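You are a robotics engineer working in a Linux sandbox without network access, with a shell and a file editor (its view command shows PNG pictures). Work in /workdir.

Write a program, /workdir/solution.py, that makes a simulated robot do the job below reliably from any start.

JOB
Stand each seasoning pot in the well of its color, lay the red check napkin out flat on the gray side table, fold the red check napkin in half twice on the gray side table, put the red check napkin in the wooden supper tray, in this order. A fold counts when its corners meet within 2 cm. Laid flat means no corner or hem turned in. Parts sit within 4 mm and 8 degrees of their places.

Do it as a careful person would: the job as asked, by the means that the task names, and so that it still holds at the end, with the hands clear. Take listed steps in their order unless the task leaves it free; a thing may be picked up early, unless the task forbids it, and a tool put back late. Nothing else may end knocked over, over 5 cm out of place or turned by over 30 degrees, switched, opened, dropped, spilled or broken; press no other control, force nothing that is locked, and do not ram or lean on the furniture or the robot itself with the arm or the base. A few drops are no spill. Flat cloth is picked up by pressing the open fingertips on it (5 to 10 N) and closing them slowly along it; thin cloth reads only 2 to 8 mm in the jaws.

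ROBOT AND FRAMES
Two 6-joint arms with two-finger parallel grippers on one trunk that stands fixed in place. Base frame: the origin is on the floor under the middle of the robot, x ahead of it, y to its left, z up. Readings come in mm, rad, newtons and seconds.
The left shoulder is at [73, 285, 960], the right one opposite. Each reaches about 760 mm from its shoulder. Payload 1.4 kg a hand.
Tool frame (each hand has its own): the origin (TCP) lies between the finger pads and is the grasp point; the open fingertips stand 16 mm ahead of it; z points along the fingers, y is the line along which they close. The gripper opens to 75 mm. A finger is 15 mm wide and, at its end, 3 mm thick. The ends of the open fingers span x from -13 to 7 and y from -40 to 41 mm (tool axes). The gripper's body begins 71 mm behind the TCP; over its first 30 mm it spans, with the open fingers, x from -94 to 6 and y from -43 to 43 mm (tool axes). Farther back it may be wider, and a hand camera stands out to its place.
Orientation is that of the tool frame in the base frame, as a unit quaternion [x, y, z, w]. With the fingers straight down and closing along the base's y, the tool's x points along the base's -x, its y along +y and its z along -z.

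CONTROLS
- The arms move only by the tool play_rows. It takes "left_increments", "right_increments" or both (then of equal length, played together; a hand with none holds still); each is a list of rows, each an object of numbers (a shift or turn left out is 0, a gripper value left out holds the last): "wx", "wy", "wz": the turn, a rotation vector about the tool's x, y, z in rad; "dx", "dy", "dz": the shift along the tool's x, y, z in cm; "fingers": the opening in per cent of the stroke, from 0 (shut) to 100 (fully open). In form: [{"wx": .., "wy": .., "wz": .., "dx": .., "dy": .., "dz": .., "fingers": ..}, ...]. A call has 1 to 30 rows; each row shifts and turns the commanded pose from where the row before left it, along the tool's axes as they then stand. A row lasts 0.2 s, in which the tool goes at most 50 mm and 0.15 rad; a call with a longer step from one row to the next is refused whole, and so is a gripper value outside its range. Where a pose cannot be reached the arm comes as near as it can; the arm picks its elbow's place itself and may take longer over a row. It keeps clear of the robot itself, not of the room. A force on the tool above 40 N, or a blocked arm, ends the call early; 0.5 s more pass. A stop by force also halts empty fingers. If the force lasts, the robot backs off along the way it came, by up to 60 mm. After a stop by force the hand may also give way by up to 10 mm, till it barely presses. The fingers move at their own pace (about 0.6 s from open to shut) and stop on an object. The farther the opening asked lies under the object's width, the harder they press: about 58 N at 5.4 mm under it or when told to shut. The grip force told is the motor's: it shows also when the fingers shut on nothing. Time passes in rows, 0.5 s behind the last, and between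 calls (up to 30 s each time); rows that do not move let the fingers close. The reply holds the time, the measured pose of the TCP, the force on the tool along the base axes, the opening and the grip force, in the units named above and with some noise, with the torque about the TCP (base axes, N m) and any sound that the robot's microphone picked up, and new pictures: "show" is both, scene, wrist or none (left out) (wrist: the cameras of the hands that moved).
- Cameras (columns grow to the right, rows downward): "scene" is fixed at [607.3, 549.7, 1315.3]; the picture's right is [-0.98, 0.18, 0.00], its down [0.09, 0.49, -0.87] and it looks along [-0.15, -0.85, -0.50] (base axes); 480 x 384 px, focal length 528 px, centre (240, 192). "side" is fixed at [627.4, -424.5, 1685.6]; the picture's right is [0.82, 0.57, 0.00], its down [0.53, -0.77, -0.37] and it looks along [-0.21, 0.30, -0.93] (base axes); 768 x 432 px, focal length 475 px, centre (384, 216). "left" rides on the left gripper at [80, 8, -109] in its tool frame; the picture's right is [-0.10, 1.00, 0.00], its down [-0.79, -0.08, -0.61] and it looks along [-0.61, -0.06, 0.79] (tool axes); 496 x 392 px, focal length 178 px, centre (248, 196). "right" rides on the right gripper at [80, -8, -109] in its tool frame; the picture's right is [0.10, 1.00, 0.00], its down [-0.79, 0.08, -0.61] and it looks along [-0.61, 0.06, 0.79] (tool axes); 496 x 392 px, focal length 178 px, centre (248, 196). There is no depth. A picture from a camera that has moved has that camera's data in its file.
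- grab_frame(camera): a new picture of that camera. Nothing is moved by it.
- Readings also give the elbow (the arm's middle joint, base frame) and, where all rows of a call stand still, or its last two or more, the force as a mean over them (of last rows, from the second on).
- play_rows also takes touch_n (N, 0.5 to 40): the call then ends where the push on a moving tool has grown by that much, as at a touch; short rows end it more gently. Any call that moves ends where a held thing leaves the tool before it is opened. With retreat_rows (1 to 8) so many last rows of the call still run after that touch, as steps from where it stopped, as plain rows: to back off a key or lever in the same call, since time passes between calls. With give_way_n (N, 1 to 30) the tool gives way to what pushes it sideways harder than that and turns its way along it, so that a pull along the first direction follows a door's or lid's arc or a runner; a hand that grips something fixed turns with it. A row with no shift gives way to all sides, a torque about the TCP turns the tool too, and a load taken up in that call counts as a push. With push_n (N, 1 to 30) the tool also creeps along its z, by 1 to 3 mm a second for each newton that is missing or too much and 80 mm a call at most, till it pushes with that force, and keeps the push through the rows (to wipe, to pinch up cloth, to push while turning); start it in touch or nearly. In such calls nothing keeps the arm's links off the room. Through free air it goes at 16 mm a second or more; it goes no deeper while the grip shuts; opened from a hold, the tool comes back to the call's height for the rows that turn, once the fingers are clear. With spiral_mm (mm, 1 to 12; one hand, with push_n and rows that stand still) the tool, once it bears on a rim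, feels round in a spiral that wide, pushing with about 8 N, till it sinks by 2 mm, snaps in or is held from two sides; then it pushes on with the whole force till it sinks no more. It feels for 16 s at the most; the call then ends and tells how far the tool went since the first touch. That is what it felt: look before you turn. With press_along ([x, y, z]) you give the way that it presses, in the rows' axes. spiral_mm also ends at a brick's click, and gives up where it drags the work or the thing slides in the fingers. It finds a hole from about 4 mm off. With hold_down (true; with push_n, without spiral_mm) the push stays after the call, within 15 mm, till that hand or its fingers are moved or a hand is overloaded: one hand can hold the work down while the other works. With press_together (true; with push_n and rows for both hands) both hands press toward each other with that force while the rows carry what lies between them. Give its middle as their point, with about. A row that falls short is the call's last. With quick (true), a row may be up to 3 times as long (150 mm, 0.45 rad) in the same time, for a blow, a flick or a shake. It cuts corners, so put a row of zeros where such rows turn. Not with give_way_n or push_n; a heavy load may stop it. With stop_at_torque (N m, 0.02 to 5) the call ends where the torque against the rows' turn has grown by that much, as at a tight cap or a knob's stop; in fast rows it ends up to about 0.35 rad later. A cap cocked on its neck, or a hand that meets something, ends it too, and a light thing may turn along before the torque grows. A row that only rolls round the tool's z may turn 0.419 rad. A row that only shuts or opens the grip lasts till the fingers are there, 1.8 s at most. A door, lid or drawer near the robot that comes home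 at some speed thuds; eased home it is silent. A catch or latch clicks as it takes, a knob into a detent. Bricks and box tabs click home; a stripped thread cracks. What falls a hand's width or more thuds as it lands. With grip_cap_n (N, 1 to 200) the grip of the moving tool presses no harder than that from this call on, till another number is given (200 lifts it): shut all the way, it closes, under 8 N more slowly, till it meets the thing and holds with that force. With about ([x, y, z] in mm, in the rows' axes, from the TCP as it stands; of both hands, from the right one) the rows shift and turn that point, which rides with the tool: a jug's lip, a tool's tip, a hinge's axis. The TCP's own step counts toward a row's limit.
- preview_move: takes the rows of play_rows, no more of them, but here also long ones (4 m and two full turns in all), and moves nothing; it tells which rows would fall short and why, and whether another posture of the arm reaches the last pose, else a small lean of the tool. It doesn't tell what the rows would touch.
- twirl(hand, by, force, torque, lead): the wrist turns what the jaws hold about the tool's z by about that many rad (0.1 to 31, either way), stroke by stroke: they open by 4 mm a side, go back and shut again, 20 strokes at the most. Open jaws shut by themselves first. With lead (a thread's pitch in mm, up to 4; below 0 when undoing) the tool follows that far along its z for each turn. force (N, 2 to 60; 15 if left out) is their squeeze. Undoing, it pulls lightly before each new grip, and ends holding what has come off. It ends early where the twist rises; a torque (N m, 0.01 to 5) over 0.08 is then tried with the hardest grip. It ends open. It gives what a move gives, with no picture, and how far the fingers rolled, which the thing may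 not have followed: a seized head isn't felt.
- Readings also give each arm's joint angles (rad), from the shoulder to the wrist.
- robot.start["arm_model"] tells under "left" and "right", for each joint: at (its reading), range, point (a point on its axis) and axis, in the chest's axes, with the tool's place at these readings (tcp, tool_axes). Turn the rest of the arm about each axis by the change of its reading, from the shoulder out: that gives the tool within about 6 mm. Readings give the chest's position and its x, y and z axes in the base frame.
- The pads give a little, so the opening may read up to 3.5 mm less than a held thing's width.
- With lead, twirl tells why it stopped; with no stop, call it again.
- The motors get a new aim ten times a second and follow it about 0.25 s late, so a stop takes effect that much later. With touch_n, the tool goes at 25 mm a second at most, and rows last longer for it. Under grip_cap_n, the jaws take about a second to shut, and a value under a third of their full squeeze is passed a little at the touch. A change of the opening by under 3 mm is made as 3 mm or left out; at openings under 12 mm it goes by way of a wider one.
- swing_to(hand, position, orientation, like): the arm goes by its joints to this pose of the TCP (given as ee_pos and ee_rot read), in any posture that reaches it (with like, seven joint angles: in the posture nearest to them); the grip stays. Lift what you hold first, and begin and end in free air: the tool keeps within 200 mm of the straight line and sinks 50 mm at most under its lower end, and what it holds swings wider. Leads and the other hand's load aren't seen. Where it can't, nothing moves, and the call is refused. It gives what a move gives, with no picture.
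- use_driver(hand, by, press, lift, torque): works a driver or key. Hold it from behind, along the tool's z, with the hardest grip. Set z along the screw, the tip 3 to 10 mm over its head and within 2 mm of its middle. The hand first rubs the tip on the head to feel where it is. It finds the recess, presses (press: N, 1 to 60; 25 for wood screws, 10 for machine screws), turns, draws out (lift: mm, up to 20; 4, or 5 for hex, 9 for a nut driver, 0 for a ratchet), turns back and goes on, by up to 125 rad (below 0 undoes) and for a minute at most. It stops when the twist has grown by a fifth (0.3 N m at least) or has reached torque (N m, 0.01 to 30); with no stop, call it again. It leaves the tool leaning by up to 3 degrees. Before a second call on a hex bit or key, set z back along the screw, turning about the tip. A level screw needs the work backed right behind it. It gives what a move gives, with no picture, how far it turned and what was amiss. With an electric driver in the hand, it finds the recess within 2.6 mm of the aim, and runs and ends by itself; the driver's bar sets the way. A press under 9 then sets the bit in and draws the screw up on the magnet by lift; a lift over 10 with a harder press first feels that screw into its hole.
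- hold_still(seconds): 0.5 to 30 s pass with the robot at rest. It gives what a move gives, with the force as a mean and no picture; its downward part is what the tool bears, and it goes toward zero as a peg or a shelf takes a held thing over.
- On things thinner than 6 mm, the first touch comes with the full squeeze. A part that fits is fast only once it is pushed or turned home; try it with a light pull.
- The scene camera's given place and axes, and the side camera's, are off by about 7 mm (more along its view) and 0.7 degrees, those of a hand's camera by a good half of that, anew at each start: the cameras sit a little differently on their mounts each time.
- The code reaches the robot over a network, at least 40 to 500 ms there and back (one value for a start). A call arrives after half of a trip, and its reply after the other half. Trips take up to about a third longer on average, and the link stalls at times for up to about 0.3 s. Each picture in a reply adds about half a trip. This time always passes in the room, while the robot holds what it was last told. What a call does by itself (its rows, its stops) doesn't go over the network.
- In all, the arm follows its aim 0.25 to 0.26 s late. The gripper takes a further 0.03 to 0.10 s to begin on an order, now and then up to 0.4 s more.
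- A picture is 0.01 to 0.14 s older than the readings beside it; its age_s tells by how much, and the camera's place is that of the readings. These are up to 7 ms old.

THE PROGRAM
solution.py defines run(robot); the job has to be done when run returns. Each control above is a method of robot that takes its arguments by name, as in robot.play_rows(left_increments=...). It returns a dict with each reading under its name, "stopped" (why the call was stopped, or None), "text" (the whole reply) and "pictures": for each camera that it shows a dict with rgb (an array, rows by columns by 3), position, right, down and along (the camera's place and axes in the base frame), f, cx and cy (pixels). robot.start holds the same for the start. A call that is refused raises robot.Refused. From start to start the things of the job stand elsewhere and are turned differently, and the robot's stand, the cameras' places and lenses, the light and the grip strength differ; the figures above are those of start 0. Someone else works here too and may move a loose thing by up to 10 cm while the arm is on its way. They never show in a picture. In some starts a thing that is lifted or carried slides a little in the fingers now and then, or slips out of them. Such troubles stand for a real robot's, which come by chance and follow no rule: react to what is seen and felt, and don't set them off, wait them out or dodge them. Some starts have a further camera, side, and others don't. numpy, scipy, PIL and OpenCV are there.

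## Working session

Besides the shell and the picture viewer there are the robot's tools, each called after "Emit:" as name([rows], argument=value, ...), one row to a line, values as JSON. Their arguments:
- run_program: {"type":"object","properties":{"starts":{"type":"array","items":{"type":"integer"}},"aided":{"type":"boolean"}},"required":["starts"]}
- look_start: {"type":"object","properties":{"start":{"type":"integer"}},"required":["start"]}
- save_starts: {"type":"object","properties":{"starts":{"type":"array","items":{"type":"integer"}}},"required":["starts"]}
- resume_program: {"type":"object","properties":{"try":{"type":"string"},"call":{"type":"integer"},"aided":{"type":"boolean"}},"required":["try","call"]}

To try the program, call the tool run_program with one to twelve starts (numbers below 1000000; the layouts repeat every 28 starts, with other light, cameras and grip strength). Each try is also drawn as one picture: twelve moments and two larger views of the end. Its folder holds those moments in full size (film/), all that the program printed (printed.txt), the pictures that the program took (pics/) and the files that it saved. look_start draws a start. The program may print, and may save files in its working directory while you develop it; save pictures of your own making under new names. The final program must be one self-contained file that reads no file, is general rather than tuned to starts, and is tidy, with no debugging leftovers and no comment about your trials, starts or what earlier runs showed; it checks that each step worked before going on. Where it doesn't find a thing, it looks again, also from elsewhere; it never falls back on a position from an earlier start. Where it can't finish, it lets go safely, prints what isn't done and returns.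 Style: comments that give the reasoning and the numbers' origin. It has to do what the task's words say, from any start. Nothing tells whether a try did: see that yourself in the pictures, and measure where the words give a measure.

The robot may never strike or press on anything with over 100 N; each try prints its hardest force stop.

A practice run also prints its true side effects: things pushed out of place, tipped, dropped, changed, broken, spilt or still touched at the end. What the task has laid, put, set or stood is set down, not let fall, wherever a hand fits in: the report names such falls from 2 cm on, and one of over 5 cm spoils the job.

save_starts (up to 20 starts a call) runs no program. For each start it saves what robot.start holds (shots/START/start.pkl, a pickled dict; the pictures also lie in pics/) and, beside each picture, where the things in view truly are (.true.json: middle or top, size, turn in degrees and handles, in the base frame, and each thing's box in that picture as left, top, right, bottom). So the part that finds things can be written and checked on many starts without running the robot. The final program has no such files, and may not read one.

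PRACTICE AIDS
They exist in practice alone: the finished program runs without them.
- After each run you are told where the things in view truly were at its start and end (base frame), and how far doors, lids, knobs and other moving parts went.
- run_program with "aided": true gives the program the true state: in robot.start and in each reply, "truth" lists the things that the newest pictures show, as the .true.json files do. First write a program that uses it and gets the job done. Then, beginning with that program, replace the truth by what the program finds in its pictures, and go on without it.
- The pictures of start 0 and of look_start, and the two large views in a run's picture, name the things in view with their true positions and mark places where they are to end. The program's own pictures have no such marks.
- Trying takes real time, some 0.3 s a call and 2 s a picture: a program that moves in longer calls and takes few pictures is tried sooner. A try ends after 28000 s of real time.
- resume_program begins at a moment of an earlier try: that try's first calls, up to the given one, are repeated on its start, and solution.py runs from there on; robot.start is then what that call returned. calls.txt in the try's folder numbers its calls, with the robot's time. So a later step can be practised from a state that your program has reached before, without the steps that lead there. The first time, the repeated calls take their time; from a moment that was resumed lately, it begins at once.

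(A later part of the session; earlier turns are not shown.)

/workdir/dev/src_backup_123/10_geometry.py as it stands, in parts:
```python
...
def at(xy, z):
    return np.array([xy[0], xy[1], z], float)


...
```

```bash
cd /workdir; cat src/75_spread.py
```

```text
# ------------------------------------------------------- spreading the napkin
FREE_MIDDLES = (313, 335, 352)   # y of the napkin's middle: between the tray and the neighbours, or more to the left
HANG_Z = 1040.0           # the napkin's length over the table
LEAST_SPAN = 85.0         # between two pinches, which only hands that lean apart can manage
CORNER_INSET = 55.0       # a pinch nearer to a corner leaves it curled
STROKE = 62.0             # the cloth in a pinch's ridge, and on from there towards the corner
# The ways of the fingertips (x, height) that lay a hanging napkin down. Held by a hem, it is drawn over
# the table's edge, which irons it. A heap is laid towards the robot, so that what hung free lies beyond.
HEM_LAYING = ((-272, 297), (-268, 225), (-232, 145), (-170, 80), (-100, 42), (-35, 20), (10, 12), (34, 6))
HEAP_LAYING = ((50, 297), (60, 215), (15, 175), (-60, 125), (-125, 60), (-170, 12))
# The same for a hem that is held by its faces, with the fingers' tilt.
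FLIPPING = ((-256, 60, -15), (-266, 180, -5), (-274, 297, 0), (-270, 225, 0), (-232, 145, 5), (-170, 80, 15), (-100, 42, 25),
            (-35, 20, 30), (5, 12, 30), (24, 6, 30))


def survey_cloth(rig):
    """These views cover the free table from both sides, without the hand in the way."""
    views = []
    rig.park_both()
    rig.grip({hand: 75 for hand in SIDE})
    for hand, tour in (("left", [(-20, 410, -15)]), ("right", [(-150, 300, 5), (-40, 280, 10), (70, 320, 15)])):
        poses = [rig.vantage(hand, place(rig.room, [x, y, TABLE_Z]), 960, heading, 0) for x, y, heading in tour]
        views += [rig.look_from(hand, pose) for pose in poses if pose]
        rig.park(hand)
    return Sight(views, place(rig.room, [-310, 100, 0]), place(rig.room, [WALLS[0], 522, 0]), CLOTH_Z - 1)


class Hold:
    """Two points to pinch, on the napkin's side `out`."""

    def __init__(self, merit, points, out, on_hem):
        self.merit, self.out, self.on_hem = merit, unit(at(out, 0)), on_hem
        self.points = [at(point, CLOTH_Z) for point in points]
        self.middle = np.mean(self.points, 0)
        self.wide = on_hem and np.linalg.norm(points[1] - points[0]) > 160


class Flipping:
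    """What is done with a hem that is held by its faces."""

    def onward(self, rig, points, push):
        return carrying(rig, on_line(rig, points, push), FLIPPING[:4]) + carrying(rig, on_line(rig, points, 0), FLIPPING[4:])

    def carry(self, rig, way):
        """Lift the napkin until it hangs before the table, and lay it down the other way up."""
        follow(rig, way[:3], step=20)
        follow(rig, way[3:], step=15)
        DEBUG_SYM(rig, 'laid')


class Hem(Flipping):
    """A piece of hem that lies in the open on the napkin's side `out`, as far as it can be followed. For both of
    its ends, `corners` tells whether a corner belongs there, `whole` whether that shows, and `ends` how far along it lies."""

    def __init__(self, sight, patch, k):
        junctions = patch.hems[k]
        self.sight, self.out = sight, unit(np.mean([STEPS[k] @ patch.nodes[index][1] for index in junctions], 0))
        self.along = np.array([-self.out[1], self.out[0]])
        line = [patch.nodes[index][0] for index in junctions]
        (self.ends, self.hidden), (self.corners, self.whole) = np.zeros((2, 2)), np.zeros((2, 2), bool)
        for i, sign in enumerate((-1, 1)):
            step, side = STEPS[(k + sign) % 4], patch.hems[(k + sign) % 4]
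            last = max(junctions, key=lambda index: step @ index)
            missing = step @ np.subtract(side[0], last) if len(side) > 1 else -1
            self.corners[i] = 0 <= missing < 5
            if self.corners[i]:
                self.ends[i] = sign * patch.nodes[last][0] @ self.along + CHECK * (1 + missing)
                self.whole[i] = all(patch.shows(sight, last + (missing + 0.5) * step + STEPS[k] / 2, way) for way in (step, STEPS[k]))
                self.hidden[i] = CHECK * missing * (not self.whole[i])
            else:
                line += list(sight.outline(patch.nodes[last][0] + CHECK * self.out, sign * self.along, self.out) - CHECK * self.out)
                self.ends[i] = max(sign * self.along @ point for point in line)
        self.line = np.array(sorted(line, key=lambda point: point @ self.along))
        self.complete = self.corners.all() and patch.steps_across(STEPS[k - 1]) == CHECKS - 2
        self.merit = (60 + 7 * len(junctions) + self.spans(CORNER_INSET).sum() + 29 * (self.corners + 0.7 * self.whole).sum()
                      + self.complete * (40 + 40 * self.whole.sum()))
        if len(patch.hems[k - 2]) > 7 and patch.steps_across(STEPS[k]) < CHECKS - 2:
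            self.merit -= 70   # this hem or the opposite one is a fold
        # A short straight edge without a corner may as well be a fold.
        self.sure = self.corners.any() or len(junctions) >= 10

    def spans(self, inset):
        """How far along the hem the hands go, if they keep `inset` from its corners."""
        spans = self.ends - np.where(self.corners, inset, 12)
        if not self.corners.all():
            spans -= ~self.corners * max(spans.sum() - (CHECK * CHECKS - 2 * np.mean(inset)), 0) / (~self.corners).sum()
        return spans

    def points(self, spans, depth):
        return np.array([s * self.along + (np.interp(s, self.line @ self.along, self.line @ self.out) + CHECK - depth) * self.out
                         for s in spans * [-1, 1]])

    def hold(self):
        spans = self.spans(CORNER_INSET)
        spans += self.corners * np.clip(135 - spans.sum(), 0, 12)
        return Hold(self.merit, self.points(spans, CHECK), self.out, True)

    def abreast(self, depth):
        """A point for each hand, this deep in from the hem, when that faces the robot."""
        return dict(zip(SIDE, (at(point, CLOTH_Z) for point in self.points(self.spans(INSET + self.hidden), depth))))


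class OpenSheet(Sheet, Flipping):
    """The napkin when it lies open but for its corners."""

    def __init__(self, rig, sight):
        super().__init__(rig, sight)
        for hand, sign in SIDE.items():
            missing = min(self.missing(sign * self.left, -self.ahead))
            self.insets[hand] += CHECK * min(missing, 4) * (missing > 1)

    def missing(self, side, end):
        """How many checks do not show at the corner in these directions, along its end and along its side."""
        corner = self.middle + (self.half_width - 0.5) * side + (CHECKS - 1) / 2 * end
        return [next((k for k in range(CHECKS) if self.patch.shows(self.sight, corner - k * along, out)), CHECKS)
                for along, out in ((side, end), (end, side))]

    def flap(self, side, end):
        """The length of the part that is turned in there, along the same two hems. A shadow may pass for a check, but not for a junction."""
        junction = (self.middle + (CHECKS / 2 - 1) * (side + end)).round().astype(int)
        lost = [next((k for k in range(7) if tuple(junction - k * along) in self.patch.nodes), 0) for along in (side, end)]
        legs = CHECK * (np.maximum(self.missing(side, end), lost) + 0.5)
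        return np.maximum(legs, legs.max() / 2)

    def smooth(self, rig):
        """Sweep out all corners, for one that only stands up cannot be told from above."""
        for side, end in ((self.left, -self.ahead), (self.left, self.ahead), (-self.left, self.ahead), (-self.left, -self.ahead)):
            a, b = self.flap(side, end)
            corner, steps = self.patch.around(self.middle + CHECKS / 2 * (side + end))
            out, tip_depth = unit(at((side / a + end / b) @ steps, 0)), 2 * a * b / np.hypot(a, b)
            DEBUG_CORNER(rig, corner, a, b)
            for depth in [tip_depth + 15] * int(53 < tip_depth < 125) + [68] * int(tip_depth < 125):
                any(sweep(rig, at(corner, CLOTH_Z) - (depth + more) * out, out) for more in (0, 14))
            DEBUG_CORNER(rig, corner)


def hems(sight):
    """The hems in all views together and in each of them."""
    found = [Hem(part, patch, k) for part in [sight] + sight.parts for patch in part.patches for k in range(4) if len(patch.hems[k]) > 1]
    return [hem for hem in found if hem.sure]


def heap_holds(rig, sight, inset):
    """Holds on any two ends of whatever lies there."""
    cloth = footprint(rig, sight)
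    if not len(cloth):
        return
    ends = [cloth[np.argsort(abs(s.max() - s - np.clip((np.ptp(s) - 105) / 2, 25, inset)))[:len(cloth) // 6 + 1]].mean(0)
            for s in circle(16) @ cloth.T]
    for i, j in zip(*np.triu_indices(16, 4)):
        across = np.cross(UP, at(ends[j] - ends[i], 0))
        if j - i <= 12 and np.linalg.norm(across) > LEAST_SPAN and abs(unit(across)[0]) > 0.5:
            out = (ends[i] + ends[j]) / 2 - cloth.mean(0)
            yield Hold(0.5 * np.linalg.norm(across), (ends[i], ends[j]), out, False)


def pair(middle, line, width, **options):
    """A station with both hands on a level line of this bearing, from the right hand to the left one."""
    return Station({hand: middle + SIDE[hand] * width / 2 * towards(line) for hand in SIDE},
                   rot_z(np.radians(line - 90)), **options)


class Spreading:
    """Lifting the napkin by a hold, stretching it, and laying it down with its middle at `y`."""

    def __init__(self, rig, hold, sight):
        self.rig, self.hold, self.sight, self.y, self.way = rig, hold, sight, None, None
        self.care = 1 if hold.on_hem else 0.03
        self.across = 90 + np.degrees(rig.room[2])
        left = np.cross(UP, hold.out) if hold.on_hem else towards(self.across)
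        self.tips = dict(zip(SIDE, sorted(hold.points, key=lambda point: -point @ left)))

    def hanging(self, width):
        return pair(place(self.rig.room, [-110, self.y, HANG_Z]), self.across, width, care=0.4 * self.care)

    def lifting(self, tips):
        """The napkin is peeled off the table before it is turned, since dragging it sideways would roll it up."""
        middle, chord = (tips["left"] + tips["right"]) / 2, tips["left"] - tips["right"]
        line, width, top = bearing(chord), np.linalg.norm(chord), self.hanging(0).tips["left"]
        peel = -self.hold.out if self.hold.on_hem else (top - middle) / 100
        points = [at(middle + back * peel, z) for back, z in ((0, 810), (20, 890), (45, 965), (70, HANG_Z))]
        turned = [pair(point, line, width, care=0.4 * self.care) for point in points]
        turned += [pair(points[-1] + s * (top - points[-1]), line + s * wrap(self.across - line), width, care=0.4 * self.care)
                   for s in (1 / 3, 2 / 3)]
        return turned + [self.hanging(width)]

    def laying(self, width):
        strokes = {hand: SIDE[hand] * STROKE * towards(self.across) for hand in SIDE}
        return [pair(place(self.rig.room, [x, self.y, CLOTH_Z + z]), self.across, width, care=self.care * (0.4 + ramp(z, 200, 50)),
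                     strokes=strokes if z < 8 and self.hold.wide else ())
                for x, z in (HEM_LAYING if self.hold.on_hem else HEAP_LAYING)]

    def plan(self):
        """Plan the whole way, and return its cost."""
        chord, plans = self.tips["left"] - self.tips["right"], [(BARRED, None, None)]
        if (abs(wrap(self.across - bearing(chord))) > 105 or np.linalg.norm(chord) < LEAST_SPAN   # the arms cannot cross
                or len(on_table(self.rig, np.array(self.hold.points)[:, :2])) < 2):
            return BARRED
        for self.y in FREE_MIDDLES:
            plan = plan_way(self.rig, taking(self.tips, rot_z(np.radians(bearing(chord) - 90)), self.care) + self.lifting(self.tips)
                            + self.laying(np.linalg.norm(chord)), PINCH_OPENING)
            plans += [(*plan, self.y)] if plan else []
            if plan and plan[0] < 70:
                break
        cost, self.way, self.y = min(plans, key=lambda plan: plan[0])
        return cost

    def pull_taut(self):
        """Move the hands apart until they lag, which they do by 1 mm for each newton. Returns their span."""
        rig, width = self.rig, span(self.rig)
        while width < 330 and width - span(rig) < 7 and all(holds_cloth(rig, hand) for hand in SIDE):
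            width += 12
            plan = plan_way(rig, [self.hanging(width)], 10, held=True)
            if not plan:
                break
            follow(rig, plan[1], step=12)
        LOG('   taut', round(width), round(span(rig)), rig.opening('left'), rig.opening('right'))
        return span(rig) - 3

    def run(self):
        """False if the napkin could not be taken by this hold."""
        rig, hold = self.rig, self.hold
        LOG('OP', 'wide' if hold.wide else 'hem' if hold.on_hem else 'heap', round(bearing(hold.out)), round(hold.merit), self.y, [within(rig.room, p)[:2].round().tolist() for p in hold.points])
        tips = take(rig, self.way[:2], self.sight if hold.on_hem else None, -8 * hold.on_hem * hold.out)
        if not tips:
            return False
        up = self.lifting(tips)
        way = held_way(rig, up + self.laying(np.linalg.norm(tips["left"] - tips["right"])), PINCH_OPENING)
        if not way:
            let_go(rig, SIDE)
            return False
        follow(rig, way[:len(up)], step=25)
        width = self.pull_taut()
        if not all(holds_cloth(rig, hand) for hand in SIDE):
            raise Trouble("the napkin has slipped")
        downs = (held_way(rig, self.laying(narrower), PINCH_OPENING) for narrower in np.arange(width, 70, -25))
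        follow(rig, next(filter(None, downs), way[len(up):]), step=15)
        if hold.wide:
            # One hand smooths its corner while the other one holds the hem.
            unpinch(rig, "right", -STROKE * towards(self.across))
            press_cloth(rig, ["right"], [{}] * 3, 10, hold_down=True)
            unpinch(rig, "left", STROKE * towards(self.across))
            withdraw(rig, SIDE, 65)
        else:
            let_go(rig, SIDE)
        return True


class Peeling:
    """Opening a neatly folded napkin by its far side. Fingers that shut across an edge get the upper half only."""

    def __init__(self, rig, sight):
        patch = sight.patches[0]
        (middle, left), out = patch.frame(90), side_facing(sight, 0)
        aside = max(patch.steps_across(left) / 2 + 1 - CORNER_INSET / CHECK, 3.2) * left
        points = [at(patch.around(middle + sign * aside)[0], CLOTH_Z) for sign in SIDE.values()]
        self.rig, self.way = rig, None
        self.hold = Hold(600, [p + (sight.reach(p, out) - 10) * out for p in points], out, True)
        self.tips = dict(zip(SIDE, self.hold.points))

    def plan(self):
        rig, middle = self.rig, at(self.hold.middle, CLOTH_Z)
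        width, y = np.linalg.norm(self.tips["left"] - self.tips["right"]), np.clip(within(rig.room, middle)[1], 313, 352)
        ends = {hand: place(rig.room, [0, y + sign * width / 2, CLOTH_Z]) for hand, sign in SIDE.items()}
        plan = plan_way(rig, taking(self.tips, rot_z(np.radians(bearing(self.hold.out) + 90)), 20)
                        + carrying(rig, self.tips, ((0, 40, 0), (-50, 140, 0)))
                        + carrying(rig, ends, ((-230, 240, 0),) + FLIPPING[2:]), PINCH_OPENING)
        cost, self.way = plan or (BARRED, None)
        return cost

    def run(self):
        LOG('OP peel')
        if not take(self.rig, self.way[:2]):
            return False
        follow(self.rig, self.way[2:], step=15)
        let_go(self.rig, SIDE)
        return True


def span(rig):
    return np.linalg.norm(tip(rig, "left") - tip(rig, "right"))


class Spreader:
    """Opens the napkin step by step, and keeps in mind what the earlier steps have shown."""

    def __init__(self, rig):
        self.rig = rig
        self.missed = []            # the middles of holds that could not be taken
        self.most, self.whim, self.slides = 0, 0, 0
        self.smoothed = False       # since it was last lifted
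        self.patience = 9           # for the steps of `finish` in a row

    def options(self, sight):
        """Merit, middle and move for the best holds, the best first. When those have not helped, chance gets a say."""
        rig, count = self.rig, len(sight.patches[0].nodes) if sight.patches else 0
        if not self.slides:
            self.whim = 0 if count > self.most + 10 or not self.most else min(self.whim + 15, 70)
        self.most = max(self.most, count, 1)
        moves = [(hold.merit, hold, Spreading(rig, hold, sight)) for hold in heap_holds(rig, sight, 42 + 6 * min(len(self.missed), 2))]
        if count_folds(sight) and rig.dice.random() < 0.6:
            peeling = Peeling(rig, sight)
            moves.append((peeling.hold.merit, peeling.hold, peeling))
        for hem in hems(sight):
            hold = hem.hold()
            # Hands take the napkin's sides only at full stretch and twisted.
            moves.append((hem.merit - 100 * ramp(hem.out[0], 0.5, 0.1), hold, Spreading(rig, hold, sight)))
            if hem.spans(INSET + hem.hidden).sum() > 110 and hem.out[0] < 0.45 and self.slides < 3:
                moves.append((hem.merit + 20 + 70 * hem.complete, hold, Scooping(rig, hem)))
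        # Several views may show the same hem, which shall not get several chances.
        luck = (not self.slides) * self.whim * rig.dice.normal(0, [1, 1, 0])
        options = [(merit + luck @ hold.out + rig.dice.normal(0, self.whim / 5), hold.middle, move) for merit, hold, move in moves
                   if all(np.linalg.norm(hold.middle - other) > 18 for other in self.missed)]
        return sorted(options, key=lambda option: -option[0])[:30]

    def finish(self, sheet):
        """Corners that are turned in on top can be swept open, and turning the napkin over brings the others
        to the top. False if neither can be done."""
        smooth, self.smoothed = not self.smoothed and sheet.half_width == CHECKS / 2, True
        self.patience -= 1
        if smooth:
            LOG('OP smooth')
            sheet.smooth(self.rig)
            return True
        scooping = Scooping(self.rig, sheet)
        if scooping.plan() >= BARRED:
            return False
        self.smoothed = not scooping.scooping
        scooping.run()
        return True

    def step(self, sight):
        if count_folds(sight) == 0 and self.patience > 0 and self.finish(OpenSheet(self.rig, sight)):
            return
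        self.smoothed, self.patience = False, 9
        options, best = self.options(sight), (-np.inf, None, None)
        for merit, middle, move in options:
            cost = move.plan() if merit - 10 > best[0] else BARRED
            if cost < BARRED and merit - 0.6 * cost > best[0]:
                best = merit - 0.6 * cost, middle, move
        _, middle, move = best
        LOG('   options', [(round(m), type(h).__name__[:2], round(bearing(h.piece.out if type(h) is Scooping else h.hold.out))) for m, _, h in options[:7]], 'best', round(max(best[0], -999)), 'whim', self.whim)
        self.slides = self.slides + 1 if isinstance(move, Scooping) and not move.scooping else 0
        if not move:
            LOG('OP fetch')
            self.missed = []
            fetch(self.rig, sight)
            return
        self.missed.append(middle)
        if move.run():
            self.missed = []
        else: LOG('OP miss')


def fetch(rig, sight):
    """Draw the napkin, by its leading part, to where both hands reach it."""
    cloth = footprint(rig, sight)
    if not len(cloth):
        return False
    shift = place(rig.room, [-110, FREE_MIDDLES[0], 0]) - at(cloth.mean(0), 0)
    leading = cloth[cloth @ shift[:2] >= np.percentile(cloth @ shift[:2], rig.dice.uniform(0, 60))]
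    point = at(leading[np.linalg.norm(leading - leading.mean(0), axis=1).argmin()], sight.plane.z + 1)
    for lift in (130, 60):
        ends = [point + lift * UP, point + shift + lift * UP, point + shift + 25 * unit(shift) + 15 * UP]
        way = cheapest(plan_way(rig, taking({hand: point}, np.eye(3), 0.02) + [Station({hand: end}, np.eye(3), 0.02) for end in ends],
                                PINCH_OPENING) for hand in SIDE)
        if way:
            break
    if not way or not take(rig, way[:1]):
        return False
    follow(rig, way[1:])
    let_go(rig, way[0])
    return True


def set_down(rig):
    """After any trouble with the napkin: bring it down on the free table with one hand, and park both."""
    holding = [hand for hand in SIDE if holds_cloth(rig, hand)]
    for hand in SIDE:
        if hand not in holding[-1:]:
            let_go(rig, [hand])
            rig.park(hand)
    for hand in holding[-1:]:
        start, end = tip(rig, hand), place(rig.room, [-130, FREE_MIDDLES[0] + 60 * SIDE[hand], CLOTH_Z + 15])
        points = [at(start, max(start[2], 900)), at(end + [120, 0, 0], max(start[2], 900)), end + [70, 0, 90], end]
        way = held_way(rig, [Station({hand: point}, np.eye(3), 0.02) for point in points], PINCH_OPENING)
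        if not way:
            raise Trouble("there is no way to set the napkin down")
        follow(rig, way)
        let_go(rig, [hand])
        rig.park(hand)
```

```bash
cd /workdir; for s in 152 154 158 159; do echo == $s; grep -E "^(OP|STATE|   corner|TROUBLE)" runs/124_start$s/printed.txt | cut -c1-130 | awk '/corner/{ if ($3=="before") {b=$0} else {split(b,x," "); print "     ", b, "=>", $0} ; next} {print}' | sed -e 's/opp \[[^]]*\]//g' -e 's/corner//g' -e 's/  */ /g' | cut -c1-150 | head -75; done
```

```text
== 152
== 154
== 158
== 159
```

```bash
cd /workdir; ls runs/124_start152 | head -20; ls runs/124_start152/* | head -30; cat dev/ops.py | head -30; cat dev/states.py
```

```text
cal.pkl
calls.txt
film
film.png
log.txt
pics
printed.txt
solution.py
views
runs/124_start152/cal.pkl
runs/124_start152/calls.txt
runs/124_start152/film.png
runs/124_start152/log.txt
runs/124_start152/printed.txt
runs/124_start152/solution.py

runs/124_start152/film:
00_0s.png
01_73s.png
02_197s.png
03_398s.png
04_735s.png
05_964s.png
06_1146s.png
07_1284s.png
08_1369s.png
09_1408s.png
10_1517s.png
11_1678s.png

runs/124_start152/pics:
000_left.json
000_left.png
000_right.json
000_right.png
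000_scene.json
000_scene.png
000_side.json
000_side.png
# ops.py run start:op ... : log lines and pictures of single operations
from lib import *
ims=[];lab=[]
for a in sys.argv[2:]:
    s,op=a.split(':');op=int(op);d=f'/workdir/runs/{sys.argv[1]}_start{s}';L=open(d+'/log.txt').read().split('\n')
    i=[k for k,l in enumerate(L) if l.startswith(f'NAP op{op} ')][0];j=([k for k,l in enumerate(L) if l.startswith(f'NAP op{op+1} ')]+[len(L)-1])[0]
    print('==',a);n0=int(L[i].split()[3]);n1=int(L[j].split()[3]) if L[j] else 999
    for l in L[i+1:j]:
        l=re.sub(r' +',' ',l);l=re.sub(r"tilts.*| 't'.*| t \d.*|view \d+|sides.*|hand would fall short: |\(1 is at the shoulder\)|the arm ",'',l)
        if not re.match(' patches| close',l): print(l[:105])
    for f in sorted(glob.glob(d+'/views/*scene.pkl')):
        if n0<int(f.split('/')[-1][:3])<n1:
            v=load_view(f);c=v.project(np.array(v.truth['red check napkin']['centre'],float)).astype(int);im=np.pad(bgr(v.image*1.2),((130,130),(130,130),(0,0)))[c[1]+10:c[1]+230,c[0]+20:c[0]+240];ims.append(cv2.resize(im,(330,330)));lab.append(a)
mont(ims,cols=4,labels=lab)
# usage: states.py run[,run] starts [scale] : orthophotos of all NAP-tagged hand views
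from lib import *
import re,os
ims=[];lab=[];cols=0;rowsl=[]
pat=sys.argv[4] if len(sys.argv)>4 else '.'
for s in sys.argv[2].split(','):
    d=f'/workdir/runs/{sys.argv[1]}_start{s}';row=[]
    for l in open(d+'/log.txt'):
        m=re.match(r'NAP (\S+) view (\d+)',l)
        if not m or not re.search(pat,m.group(1)): continue
        f=glob.glob(f'{d}/views/{int(m.group(2)):03d}_*.pkl')[0]
        if 'scene' in f or 'side' in f: continue
        n=int(m.group(2));vs=[load_view(g) for k in range(n-(3 if int(sys.argv[1])>41 else 2),n+1) for g in glob.glob(f'{d}/views/{k:03d}_[rl]*.pkl')]
        t=vs[0].d['tray'];res=1/float(sys.argv[3])
        X,Y=np.meshgrid(np.arange(t[0]+170,t[0]-290,-res),np.arange(t[1]+530,t[1]+100,-res),indexing='ij');Q=np.stack([X,Y,0*X+742],-1)
        w=np.array([(sample(v.free,v.project(Q))>.99)*(unit(v.camera[0]-Q)[...,2]+.01)/np.linalg.norm(v.camera[0]-Q,axis=2) for v in vs])
        I=np.array([sample(v.image,v.project(Q)) for v in vs]);im=np.take_along_axis(I,w.argmax(0)[None,...,None],0)[0]
        im=bgr(im*200/np.percentile(im[...,0],97)).copy()
        nn=vs[-1].truth.get('red check napkin')
        for i,c in enumerate(nn['own_corners'] if nn else []):
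            u,v=int((t[1]+530-c[1])/res),int((t[0]+170-c[0]-3)/res);cv2.circle(im,(u,v),2,(0,255,0),-1);cv2.putText(im,str(i),(u+3,v),0,.4,(0,255,0))
        row.append((im,f'{s} {m.group(1)}'))
    rowsl.append(row)
cols=max(map(len,rowsl))
if len(rowsl)==1 or cols<3:
    flat=[x for r in rowsl for x in r];mont([x[0] for x in flat],cols=min(len(flat),int(1700/flat[0][0].shape[1])),labels=[x[1] for x in flat])
else:
    for r in rowsl: r+=[(np.zeros_like(rowsl[0][0][0]),'')]*(cols-len(r))
    mont([x[0] for r in rowsl for x in r],cols=cols,labels=[x[1] for r in rowsl for x in r])
```

```bash
cd /workdir; cat > dev/t82.py <<'E'
import sys,re
for s in sys.argv[2:]:
    print('==',s); b=None;row=[]
    for l in open(f'/workdir/runs/{sys.argv[1]}_start{s}/log.txt'):
        l=re.sub(r' +',' ',l.strip())
        m=re.match(r'corner (\d) (before|after) \[(.*?)\] in (\S+) z (\S+) diag (\S+) opp \[.*?\] (.*)',l)
        if m:
            if m[2]=='before': b=m;sw=[]
            else:
                print(f"    c{m[1]} at[{m[3]}] in {b[4]}->{m[4]} z {b[5]}->{m[5]} diag {b[6]}->{m[6]} {b[7]} {m[7][-3:-1]} {sw}")
        elif l.startswith('swept'): sw.append(l.split()[1][0]+' '+l.split()[-1][:4])
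        elif l.startswith('STATE'): print(l[:34],end=' | ')
        elif l.startswith(('OP','TROUBLE')): print(l[:70])
E
python3 dev/t82.py 124 152 154 158
```

```text
== 152
STATE open 0.21 [9, 7, 6] folds No | OP heap 84 76 313 [[-41.0, 418.0], [-49.0, 266.0]]
STATE open 0.26 [16, 11, 10] folds | OP hem -27 285 313 [[-174.0, 162.0], [-118.0, 292.0]]
STATE open 0.26 [18, 6] folds None | OP heap -117 88 313 [[-85.0, 413.0], [22.0, 274.0]]
STATE open 0.45 [65, 48, 4] folds  | OP wide -46 386 313 [[-147.0, 181.0], [-8.0, 304.0]]
STATE open 0.89 [222, 110, 4] fold | OP slide [[-204.0, 444.0], [-222.0, 196.0]] None
STATE open 0.91 [182, 173] folds N | OP slide [[-257.0, 441.0], [-274.0, 193.0]] None
STATE open 0.91 [188, 159] folds N | OP scoopHem [[-276.0, 436.0], [-274.0, 188.0]] (55, (-28, 0), [(-90, 3
OP undo
OP miss
STATE open 0.9 [196, 138] folds No | OP slide [[-234.0, 438.0], [-232.0, 184.0]] None
STATE open 0.91 [185, 166] folds N | OP slide [[-265.0, 440.0], [-272.0, 189.0]] None
STATE open 0.91 [217, 119] folds N | OP slide [[-222.0, 442.0], [-231.0, 188.0]] None
STATE open 0.92 [193, 154] folds N | OP wide 1 524 313 [[13.0, 221.0], [21.0, 408.0]]
OP miss
STATE open 0.91 [195, 165] folds N | OP scoopHem [[-272.0, 437.0], [-277.0, 188.0]] (57, (-28, 0), [(-90, 3
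OP undo
OP miss
STATE open 0.9 [191, 158] folds No | OP slide [[-259.0, 420.0], [-235.0, 167.0]] None
STATE open 0.93 [347] folds 0 area | OP smooth
    c3 at[-273. 463.] in 24->19 z 18->13 diag 21->16 (22, 22)  3 ['l 0.63']
    c0 at[ 36. 471.] in 124->25 z 1->1 diag 101->90 (67, 96)  1 ['l 0.13', 'l 0.24']
    c1 at[ 31. 174.] in 112->112 z 4->4 diag 20->20 (7, 7)  1 ['r 0.33']
    c2 at[-273. 165.] in 101->101 z 1->1 diag 90->90 (7, 7)  1 ['r 0.62']
STATE open 0.92 [247, 81] folds No | OP slide [[-211.0, 492.0], [-188.0, 241.0]] None
STATE open 0.96 [186, 173] folds N | OP scoopHem [[-271.0, 444.0], [-280.0, 191.0]] (57, (-25, 0), [(-90, 3
OP undo
OP miss
STATE open 0.96 [353] folds 0 area | OP smooth
    c3 at[-225. 468.] in 22->35 z 17->17 diag 25->18 (37, 22)  1 ['r -0.0']
    c0 at[ 81. 463.] in 60->60 z 5->5 diag 7->7 (26, 52)  3 ['l 2.08']
    c1 at[ 67. 170.] in 47->52 z 4->1 diag 18->23 (7, 7)  3 ['r 1.61']
    c2 at[-238. 169.] in 30->27 z 0->1 diag 7->11 (7, 7)  3 ['r 0.27']
STATE open 0.97 [203, 168] folds N | OP slide [[-271.0, 442.0], [-260.0, 218.0]] None
STATE open 0.97 [183, 180] folds N | OP scoopHem [[-276.0, 455.0], [-273.0, 204.0]] (53, (-28, 0), [(-90, 3
OP undo
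OP miss
STATE open 0.97 [234, 124] folds N | OP wide 1 580 313 [[65.0, 250.0], [66.0, 440.0]]
OP miss
STATE open 0.97 [234, 124] folds N | OP slide [[-236.0, 459.0], [-233.0, 206.0]] None
== 154
STATE open 0.28 [4, 4, 4] folds No | OP heap 177 92 313 [[98.0, 457.0], [8.0, 298.0]]
STATE open 0.4 [84, 23, 4] folds N | OP hem 54 329 313 [[-73.0, 387.0], [-196.0, 472.0]]
STATE open 0.93 [343] folds 0 area | OP smooth
    c0 at[-246. 444.] in 3->28 z 1->0 diag 13->1 (7, 7)  1 ['l -1.4']
    c3 at[ 54. 450.] in 32->80 z 9->9 diag 28->21 (67, 111)  1 ['r 0.84', 'l 0.74']
    c2 at[ 53. 174.] in 102->102 z 2->2 diag 5->5 (7, 7)  1 ['r 0.28']
    c1 at[-241. 152.] in 86->86 z 1->1 diag 21->21 (7, 7)  1 ['r 0.06']
STATE open 0.96 [347] folds 0 area | OP slide [[-226.0, 476.0], [-183.0, 233.0]] None
STATE open 0.98 [360] folds 0 area | OP slide [[-275.0, 434.0], [-263.0, 192.0]] None
STATE open 0.98 [360] folds 0 area | OP slide [[-276.0, 435.0], [-265.0, 192.0]] None
STATE open 0.96 [357] folds 0 area | OP slide [[-232.0, 438.0], [-221.0, 189.0]] None
STATE open 0.96 [359] folds 0 area | OP scoopOpenSheet [[-274.0, 434.0], [-274.0, 192.0]] (62, (-28, 0), [(
STATE open 0.98 [361] folds 0 area | OP smooth
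    c3 at[-239. 465.] in 8->24 z 7->8 diag 16->13 (7, 7)  1 ['l -1.4']
    c0 at[ 55. 454.] in 28->23 z 1->1 diag 4->9 (7, 7)  3 ['l 0.79']
    c1 at[ 44. 170.] in 29->33 z 9->10 diag 14->19 (7, 7)  3 ['r 1.55']
    c2 at[-252. 171.] in 24->21 z -3->1 diag 9->10 (7, 7)  3 ['r 0.68']
STATE flat 274.6142749385035 [361] | OP slide [[-260.0, 469.0], [-268.0, 216.0]] None
STATE flat 282.17193340231415 [361 | OP scoopFolding [[-275.0, 445.0], [-275.0, 198.0]] (27, (-28, 0), [(-9
STATE strip 11.916375287812984 [17 | OP turn 89
STATE strip 12.36931687685298 [172 | OP slide [[-256.0, 387.0], [-258.0, 286.0]] None
STATE strip 13.0 [174] folds 1 are | OP scoopFolding [[-278.0, 390.0], [-274.0, 290.0]] (55, (-25, 0), [(-9
STATE square 17.97220075561143 [81 | OP spin 131.5283531965157 (-60, 3) 0.5200463918456921
STATE square 15.033296378372908 [8 | OP tray -92.60689910519461 236.7973350006461 -85.65541454894093 (12, [
== 158
STATE open 0.18 [8, 4, 4] folds No | OP heap 158 70 313 [[-43.0, 350.0], [-33.0, 211.0]]
STATE open 0.26 [19, 16, 4] folds  | OP heap 159 88 313 [[-152.0, 428.0], [-161.0, 252.0]]
STATE open 0.53 [102, 11, 9] folds | OP wide 34 580 313 [[-15.0, 313.0], [-117.0, 448.0]]
STATE open 0.85 [276] folds None a | OP slide [[-230.0, 401.0], [-213.0, 176.0]] None
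STATE open 0.89 [309, 6] folds Non | OP wide -4 584 313 [[-9.0, 252.0], [-2.0, 425.0]]
STATE open 0.87 [296] folds None a | OP wide 5 596 313 [[58.0, 215.0], [54.0, 399.0]]
STATE open 0.88 [298] folds None a | OP wide 5 414 313 [[43.0, 204.0], [41.0, 391.0]]
STATE open 0.87 [298] folds None a | OP slide [[-228.0, 401.0], [-230.0, 176.0]] None
STATE open 0.88 [302] folds None a | OP scoopHem [[-274.0, 449.0], [-274.0, 221.0]] (78, (-28, 0), [(-90, 4
STATE open 0.91 [334] folds 0 area | OP slide [[-252.0, 440.0], [-243.0, 205.0]] None
STATE open 0.93 [333] folds 0 area | OP scoopOpenSheet [[-276.0, 451.0], [-274.0, 217.0]] (81, (-25, 0), [(
STATE open 0.97 [361] folds 0 area | OP smooth
    c2 at[-245. 483.] in 10->17 z 1->1 diag 7->12 (7, 7)  3 ['l 0.06']
    c3 at[ 56. 475.] in 11->10 z 4->4 diag 15->17 (7, 7)  3 ['r 1.75']
    c0 at[ 57. 201.] in 12->16 z 4->4 diag 11->6 (7, 7)  1 ['r -0.0']
    c1 at[-236. 185.] in 12->19 z 1->1 diag 16->5 (7, 7)  1 ['r -0.5']
STATE flat 287.06967795293184 [361 | OP slide [[-252.0, 446.0], [-248.0, 193.0]] None
STATE flat 286.379119350556 [361]  | OP slide [[-273.0, 432.0], [-247.0, 185.0]] None
STATE flat 288.3470131629596 [361] | OP slide [[-274.0, 437.0], [-261.0, 188.0]] None
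STATE flat 288.3470131629596 [361] | OP slide [[-275.0, 437.0], [-261.0, 188.0]] None
STATE flat 288.3470131629596 [361] | OP slide [[-274.0, 438.0], [-262.0, 189.0]] None
STATE flat 288.21693218823907 [361 | OP slide [[-274.0, 438.0], [-264.0, 189.0]] None
STATE flat 280.0607077045975 [361] | OP slide [[-228.0, 443.0], [-221.0, 189.0]] None
STATE flat 285.0140347421509 [361] | OP scoopFolding [[-275.0, 438.0], [-271.0, 188.0]] (33, (-28, 0), [(-9
STATE strip 23.021728866442675 [16 | OP turn 85
STATE strip 23.430749027719962 [16 | OP slide [[-244.0, 392.0], [-249.0, 290.0]] None
STATE strip 23.430749027719962 [16 | OP scoopFolding [[-274.0, 354.0], [-272.0, 252.0]] (59, (-28, 0), [(-9
STATE square 27.09243436828813 [81 | OP spin 134.32339349512904 (-70, 3) 0.5184346368521224
STATE square 25.099800796022265 [8 | OP spin 81.39846652662766 (-70, 3) 0.561995397086883
STATE square 23.874672772626646 [8 | OP tray -116.7782455781047 260.43148018257665 -98.8049798343674 (17, [
```

```bash
cd /workdir; python3 dev/t82.py 124 153 155 156 157 159 | cut -c1-120
```

```text
== 153
STATE open 0.23 [21, 8, 4] folds N | OP heap -103 83 313 [[39.0, 469.0], [9.0, 306.0]]
STATE open 0.33 [25, 12, 6] folds  | OP hem 55 231 313 [[-101.0, 371.0], [-183.0, 415.0]]
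STATE open 0.58 [186, 4, 4] folds  | OP slide [[-223.0, 386.0], [-219.0, 240.0]] None
STATE open 0.63 [230, 4] folds Non | OP wide -89 600 313 [[-219.0, 221.0], [-31.0, 230.0]]
STATE open 0.97 [354] folds 0 area | OP smooth
    c3 at[-215. 461.] in 15->15 z 12->12 diag 17->13 (7, 7)  1 ['l -1.6']
    c2 at[ 83. 452.] in 31->30 z 1->1 diag 23->25 (48, 96)  1 ['l 0.57', 'l 0.54']
    c1 at[ 63. 156.] in 84->84 z 1->1 diag 19->19 (7, 7)  1 ['r 0.20']
    c0 at[-229. 165.] in 53->57 z 1->1 diag 25->29 (7, 7)  3 ['r 1.09']
STATE open 0.94 [354] folds 0 area | OP slide [[-205.0, 472.0], [-184.0, 223.0]] None
STATE flat 286.02797066021355 [358 | OP scoopFolding [[-275.0, 439.0], [-278.0, 188.0]] (25, (-28, 0), [(-9
STATE strip 13.19090595827292 [169 | OP turn 90
STATE strip 9.486832980505138 [163 | OP slide [[-249.0, 399.0], [-252.0, 293.0]] None
STATE strip 8.48528137423857 [171] | OP scoopFolding [[-279.0, 391.0], [-277.0, 289.0]] (50, (-28, 0), [(-9
OP caught
OP undo
STATE strip 7.874007874011811 [171 | OP slide [[-233.0, 388.0], [-227.0, 283.0]] None
STATE strip 9.0 [171] folds 1 area | OP scoopFolding [[-279.0, 392.0], [-276.0, 290.0]] (49, (-28, 0), [(-9
OP caught
OP undo
STATE strip 8.54400374531753 [171] | OP slide [[-232.0, 391.0], [-226.0, 286.0]] None
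STATE open 0.5 [171] folds 1 area  | OP wide 89 534 313 [[-32.0, 395.0], [-224.0, 397.0]]
STATE open 0.97 [353] folds 0 area | OP smooth
    c2 at[-225. 467.] in 8->13 z 1->3 diag 6->10 (7, 7)  3 ['l 0.71']
    c3 at[ 81. 453.] in 16->27 z 1->1 diag 15->22 (52, 52)  3 ['l 0.98', 'l 1.16']
    c0 at[ 55. 155.] in 2->3 z 3->3 diag 9->10 (7, 7)  1 ['r -0.5']
    c1 at[-239. 176.] in 7->8 z 2->1 diag 22->11 (7, 7)  1 ['r -0.8']
STATE flat 280.52272635207294 [359 | OP slide [[-225.0, 444.0], [-244.0, 192.0]] None
STATE flat 288.00868042473996 [361 | OP scoopFolding [[-275.0, 439.0], [-276.0, 189.0]] (21, (-28, 0), [(-9
STATE strip 15.329709716755891 [13 | OP turn 87
STATE strip 24.0 [135, 8] folds 1  | OP slide [[-253.0, 401.0], [-258.0, 296.0]] None
STATE strip 25.729360660537214 [13 | OP scoopFolding [[-275.0, 388.0], [-274.0, 291.0]] (45, (-28, 0), [(-9
STATE square 29.478805945967352 [6 | OP spin 129.4794693376773 (-60, 3) 0.41609188375687034
STATE square 32.37282811247729 [72 | OP tray -124.63963691071973 236.24024875389074 -104.28644087630371 (14
== 155
STATE open 0.23 [19, 6, 4] folds N | OP slide [[7.0, 493.0], [-37.0, 280.0]] None
STATE open 0.24 [23, 13, 4] folds  | OP heap -176 73 313 [[-220.0, 359.0], [-224.0, 213.0]]
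STATE open 0.42 [116] folds None a | OP hem -16 368 313 [[-106.0, 212.0], [-67.0, 360.0]]
STATE open 0.85 [304] folds None a | OP slide [[-243.0, 435.0], [-232.0, 182.0]] None
STATE open 0.91 [331] folds 0 area | OP smooth
    c2 at[-276. 459.] in 10->17 z -7->-31 diag 36->28 (7, 7)  1 ['r -0.8']
    c3 at[ 37. 457.] in 90->90 z 0->0 diag 91->91 (70, 141)  1 []
    c0 at[ 26. 164.] in 37->36 z 1->6 diag 28->25 (52, 67)  3 ['r 1.16', 'r 1.57']
    c1 at[-274. 169.] in 13->13 z -22->-23 diag 91->94 (7, 7)  3 ['r 0.93']
STATE open 0.84 [314] folds None a | OP wide -1 443 313 [[-16.0, 242.0], [-9.0, 424.0]]
STATE open 0.93 [342] folds 0 area | OP smooth
    c2 at[-233. 455.] in 10->17 z 1->1 diag 3->11 (7, 7)  3 ['l 0.20']
    c3 at[ 76. 443.] in 95->97 z 1->1 diag 87->88 (81, 96)  3 ['l 0.87', 'l 0.88']
    c0 at[ 58. 148.] in 4->12 z 8->4 diag 10->-1 (7, 7)  1 ['r -0.0']
    c1 at[-235. 158.] in 7->22 z 1->1 diag 88->69 (7, 7)  1 ['r -0.1']
STATE open 0.95 [350] folds 0 area | OP slide [[-240.0, 420.0], [-249.0, 165.0]] None
STATE open 0.96 [349] folds 0 area | OP scoopOpenSheet [[-276.0, 440.0], [-274.0, 186.0]] (66, (-28, 0), [(
STATE open 0.98 [361] folds 0 area | OP smooth
    c3 at[-242. 458.] in 19->18 z 1->-2 diag 18->13 (7, 7)  1 ['l -0.9']
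    c2 at[ 56. 464.] in 27->51 z 2->1 diag 2->0 (7, 7)  1 ['l 0.44']
    c1 at[ 54. 170.] in 51->49 z 1->1 diag 18->20 (7, 7)  1 ['r -1.3']
    c0 at[-243. 160.] in 49->49 z 2->2 diag 0->0 (7, 7)  3 ['r 3.03']
STATE flat 282.0177299390944 [361] | OP slide [[-236.0, 485.0], [-226.0, 231.0]] None
STATE flat 282.23040233114506 [361 | OP scoopFolding [[-274.0, 441.0], [-275.0, 190.0]] (25, (-28, 0), [(-9
STATE open 0.45 [87, 48] folds Non | OP slide [[-207.0, 456.0], [-210.0, 196.0]] None
STATE open 0.45 [81, 48] folds Non | OP scoopHem [[-283.0, 388.0], [-281.0, 196.0]] (77, (-25, 0), [(-90, 4
STATE open 0.48 [137, 4] folds 1 a | OP peel
TROUBLE the left hand has no way to [570. -24. 770.]
STATE open 0.35 [100] folds None a | OP slide [[-136.0, 358.0], [-20.0, 221.0]] None
STATE open 0.39 [133] folds None a | OP scoopHem [[-274.0, 476.0], [-272.0, 224.0]] (62, (-28, 0), [(-90, 3
== 156
STATE open 0.24 [4, 4] folds None  | OP heap 178 79 313 [[-5.0, 455.0], [-33.0, 300.0]]
STATE open 0.33 [56, 23, 4] folds  | OP hem -47 311 313 [[-183.0, 212.0], [-66.0, 311.0]]
STATE open 0.72 [204, 27, 4] folds | OP wide 96 511 313 [[-10.0, 428.0], [-190.0, 412.0]]
STATE open 0.93 [355] folds 0 area | OP smooth
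    c0 at[-213. 434.] in 9->32 z 1->2 diag 13->6 (7, 7)  1 ['l -1.9']
    c3 at[ 89. 420.] in 39->59 z 1->1 diag 20->30 (37, 52)  1 ['l -0.9', 'l -0.1']
    c2 at[ 71. 134.] in 33->32 z 1->1 diag 7->6 (7, 7)  1 ['r -0.6']
    c1 at[-219. 147.] in 26->24 z 1->1 diag 30->36 (7, 7)  1 ['r -1.3']
STATE open 0.94 [357] folds 0 area | OP slide [[-242.0, 439.0], [-239.0, 191.0]] None
STATE flat 277.62384623803484 [360 | OP scoopFolding [[-276.0, 434.0], [-277.0, 190.0]] (22, (-36, 0), [(-9
STATE strip 20.12461179749811 [170 | OP turn 86
STATE strip 20.92844953645635 [172 | OP slide [[-250.0, 399.0], [-253.0, 296.0]] None
STATE strip 21.283796653792763 [16 | OP scoopFolding [[-278.0, 391.0], [-275.0, 288.0]] (39, (-36, 0), [(-9
STATE square 21.93171219946131 [91 | OP spin 132.32832904128202 (-60, 18) 0.41895899863312125
STATE square 22.045407685048602 [8 | OP spin 66.06493702878186 (-60, 18) 0.512085538378803
STATE square 21.79449471770337 [90 | OP tray -72.58964505468774 257.06727233282476 -76.0293518394237 (19, [
== 157
STATE open 0.18 [8, 8, 8] folds No | OP heap 171 74 313 [[-98.0, 382.0], [-35.0, 248.0]]
STATE open 0.32 [25, 13, 8] folds  | OP heap -159 79 313 [[-143.0, 390.0], [-153.0, 233.0]]
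STATE open 0.34 [24, 14, 8] folds  | OP hem 8 290 313 [[-95.0, 294.0], [-128.0, 444.0]]
STATE open 0.85 [266, 38] folds No | OP wide -1 541 313 [[43.0, 221.0], [42.0, 406.0]]
STATE open 0.94 [353] folds 0 area | OP smooth
    c2 at[-230. 430.] in 7->33 z 1->1 diag 13->8 (7, 7)  1 ['l -0.8']
    c3 at[ 79. 452.] in 88->91 z 3->3 diag 75->77 (52, 52)  1 ['l -4.3', 'l -4.2']
    c0 at[ 78. 159.] in 34->37 z 1->1 diag 8->12 (7, 7)  3 ['r 1.66']
    c1 at[-206. 140.] in 25->23 z 5->5 diag 77->82 (7, 7)  3 ['r 1.14']
STATE open 0.93 [353] folds 0 area | OP slide [[-260.0, 431.0], [-230.0, 181.0]] None
STATE open 0.96 [359] folds 0 area | OP scoopOpenSheet [[-275.0, 436.0], [-275.0, 190.0]] (58, (-28, 0), [(
STATE open 0.97 [361] folds 0 area | OP smooth
    c3 at[-233. 473.] in 22->10 z 22->14 diag 25->14 (7, 7)  3 ['l 0.47']
    c2 at[ 65. 464.] in 16->18 z 1->1 diag 12->15 (7, 7)  3 ['l 0.91']
    c1 at[ 51. 172.] in 8->12 z 1->1 diag 15->19 (7, 7)  3 ['r 0.73']
    c0 at[-245. 182.] in 4->16 z 2->4 diag 15->6 (7, 7)  1 ['r -0.6']
STATE flat 287.3412605248331 [361] | OP slide [[-243.0, 447.0], [-253.0, 190.0]] None
STATE flat 282.86392488261913 [361 | OP scoopFolding [[-277.0, 438.0], [-277.0, 187.0]] (30, (-28, 0), [(-9
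STATE strip 19.339079605813716 [16 | OP turn 89
STATE strip 19.339079605813716 [17 | OP slide [[-246.0, 394.0], [-252.0, 289.0]] None
STATE strip 19.544820285692065 [17 | OP scoopFolding [[-278.0, 391.0], [-276.0, 288.0]] (50, (-25, 0), [(-9
STATE open 0.26 [22, 16, 4] folds  | OP hem 7 227 313 [[-83.0, 290.0], [-96.0, 391.0]]
STATE open 0.4 [93, 8, 8] folds No | OP slide [[8.0, 456.0], [-104.0, 230.0]] None
STATE open 0.39 [99, 16, 4] folds  | OP slide [[-253.0, 449.0], [-284.0, 199.0]] None
STATE open 0.38 [98, 10, 6] folds  | OP slide [[-263.0, 440.0], [-278.0, 188.0]] None
STATE open 0.39 [113, 4] folds Non | OP heap 112 95 313 [[-213.0, 397.0], [-189.0, 208.0]]
== 159
STATE open 0.2 [20, 9] folds None  | OP heap -173 77 313 [[-40.0, 387.0], [-28.0, 234.0]]
STATE open 0.25 [18, 12, 11] folds | OP hem -36 263 313 [[-161.0, 201.0], [-107.0, 329.0]]
STATE open 0.59 [162, 16, 6] folds | OP wide 11 309 313 [[30.0, 213.0], [41.0, 405.0]]
STATE open 0.94 [341] folds 0 area | OP smooth
    c3 at[-249. 486.] in 14->20 z 13->15 diag 27->15 (7, 7)  1 ['l -0.8']
    c2 at[ 38. 517.] in 12->15 z 1->1 diag 5->4 (67, 37)  1 ['r -0.1', 'r -1.5']
    c1 at[ 75. 238.] in 28->29 z 1->1 diag 16->16 (22, 22)  1 ['r -1.0']
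    c0 at[-225. 191.] in 27->22 z 1->1 diag 4->8 (7, 7)  3 ['r 0.50']
STATE open 0.97 [361] folds 0 area | OP slide [[-272.0, 488.0], [-245.0, 234.0]] None
STATE flat 286.5588944702293 [355] | OP slide [[-289.0, 439.0], [-275.0, 191.0]] None
STATE flat 281.6487173768061 [361] | OP slide [[-245.0, 445.0], [-234.0, 190.0]] None
STATE flat 288.277643947636 [361]  | OP scoopFolding [[-276.0, 439.0], [-273.0, 187.0]] (27, (-28, 0), [(-9
OP undo
STATE open 0.97 [361] folds 0 area | OP smooth
    c3 at[-235. 459.] in 26->17 z 18->11 diag 25->18 (22, 22)  3 ['l 0.34']
    c2 at[ 60. 464.] in 11->17 z 1->1 diag 5->9 (7, 7)  3 ['l 0.79']
    c1 at[ 60. 171.] in 5->3 z 1->1 diag 18->19 (7, 7)  3 ['r 1.53']
    c0 at[-230. 163.] in 7->29 z 1->2 diag 9->1 (7, 7)  1 ['r -0.6']
STATE flat 286.0069929215018 [361] | OP slide [[-248.0, 416.0], [-249.0, 162.0]] None
STATE flat 290.0844704564517 [361] | OP slide [[-277.0, 437.0], [-266.0, 182.0]] None
STATE flat 286.5065444278717 [361] | OP slide [[-233.0, 437.0], [-225.0, 182.0]] None
STATE flat 290.0017241328058 [361] | OP scoopFolding [[-274.0, 438.0], [-271.0, 184.0]] (26, (-28, 0), [(-9
OP undo
STATE open 0.92 [341] folds 0 area | OP smooth
    c3 at[-229. 464.] in 20->13 z 9->8 diag 34->14 (7, 7)  1 ['l -0.4']
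    c2 at[ 67. 457.] in 19->46 z 1->1 diag 1->0 (7, 7)  1 ['l 0.63']
    c1 at[ 69. 166.] in 47->46 z 1->1 diag 22->24 (67, 37)  1 ['r -2.1', 'r 0.74']
    c0 at[-230. 165.] in 39->41 z 1->1 diag 0->4 (7, 7)  3 ['r 0.95']
STATE flat 282.14358046923553 [359 | OP slide [[-223.0, 483.0], [-223.0, 227.0]] None
STATE flat 285.1823977737757 [361] | OP scoopFolding [[-275.0, 442.0], [-274.0, 189.0]] (27, (-28, 0), [(-9
OP undo
STATE open 0.91 [339] folds 0 area | OP slide [[-234.0, 429.0], [-231.0, 190.0]] None
STATE open 1.0 [361] folds 0 area  | OP smooth
    c3 at[-276. 472.] in 21->18 z 10->4 diag 16->14 (7, 7)  3 ['r 1.10']
    c2 at[ 26. 475.] in 10->15 z 1->1 diag -1->4 (7, 7)  3 ['l 1.16']
    c1 at[ 22. 179.] in 5->2 z 1->1 diag 14->19 (7, 7)  3 ['r 1.57']
    c0 at[-275. 173.] in 7->10 z -3->-2 diag 4->-1 (7, 7)  1 ['r -1.0']
STATE flat 286.0629301395062 [360] | OP scoopFolding [[-272.0, 441.0], [-276.0, 188.0]] (27, (-28, 0), [(-9
STATE strip 12.36931687685298 [170 | OP turn 90
STATE strip 13.114877048604 [169]  | OP slide [[-253.0, 401.0], [-257.0, 294.0]] None
STATE strip 19.0 [169] folds 1 are | OP scoopFolding [[-275.0, 393.0], [-273.0, 287.0]] (44, (-28, 0), [(-9
STATE square 28.337254630609507 [8 | OP spin 132.87974648786212 (-60, 3) 0.5296886111763295
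STATE square 26.795522013948524 [8 | OP tray -46.33224337066587 258.2530539251945 -59.05762584486859 (14, [
```

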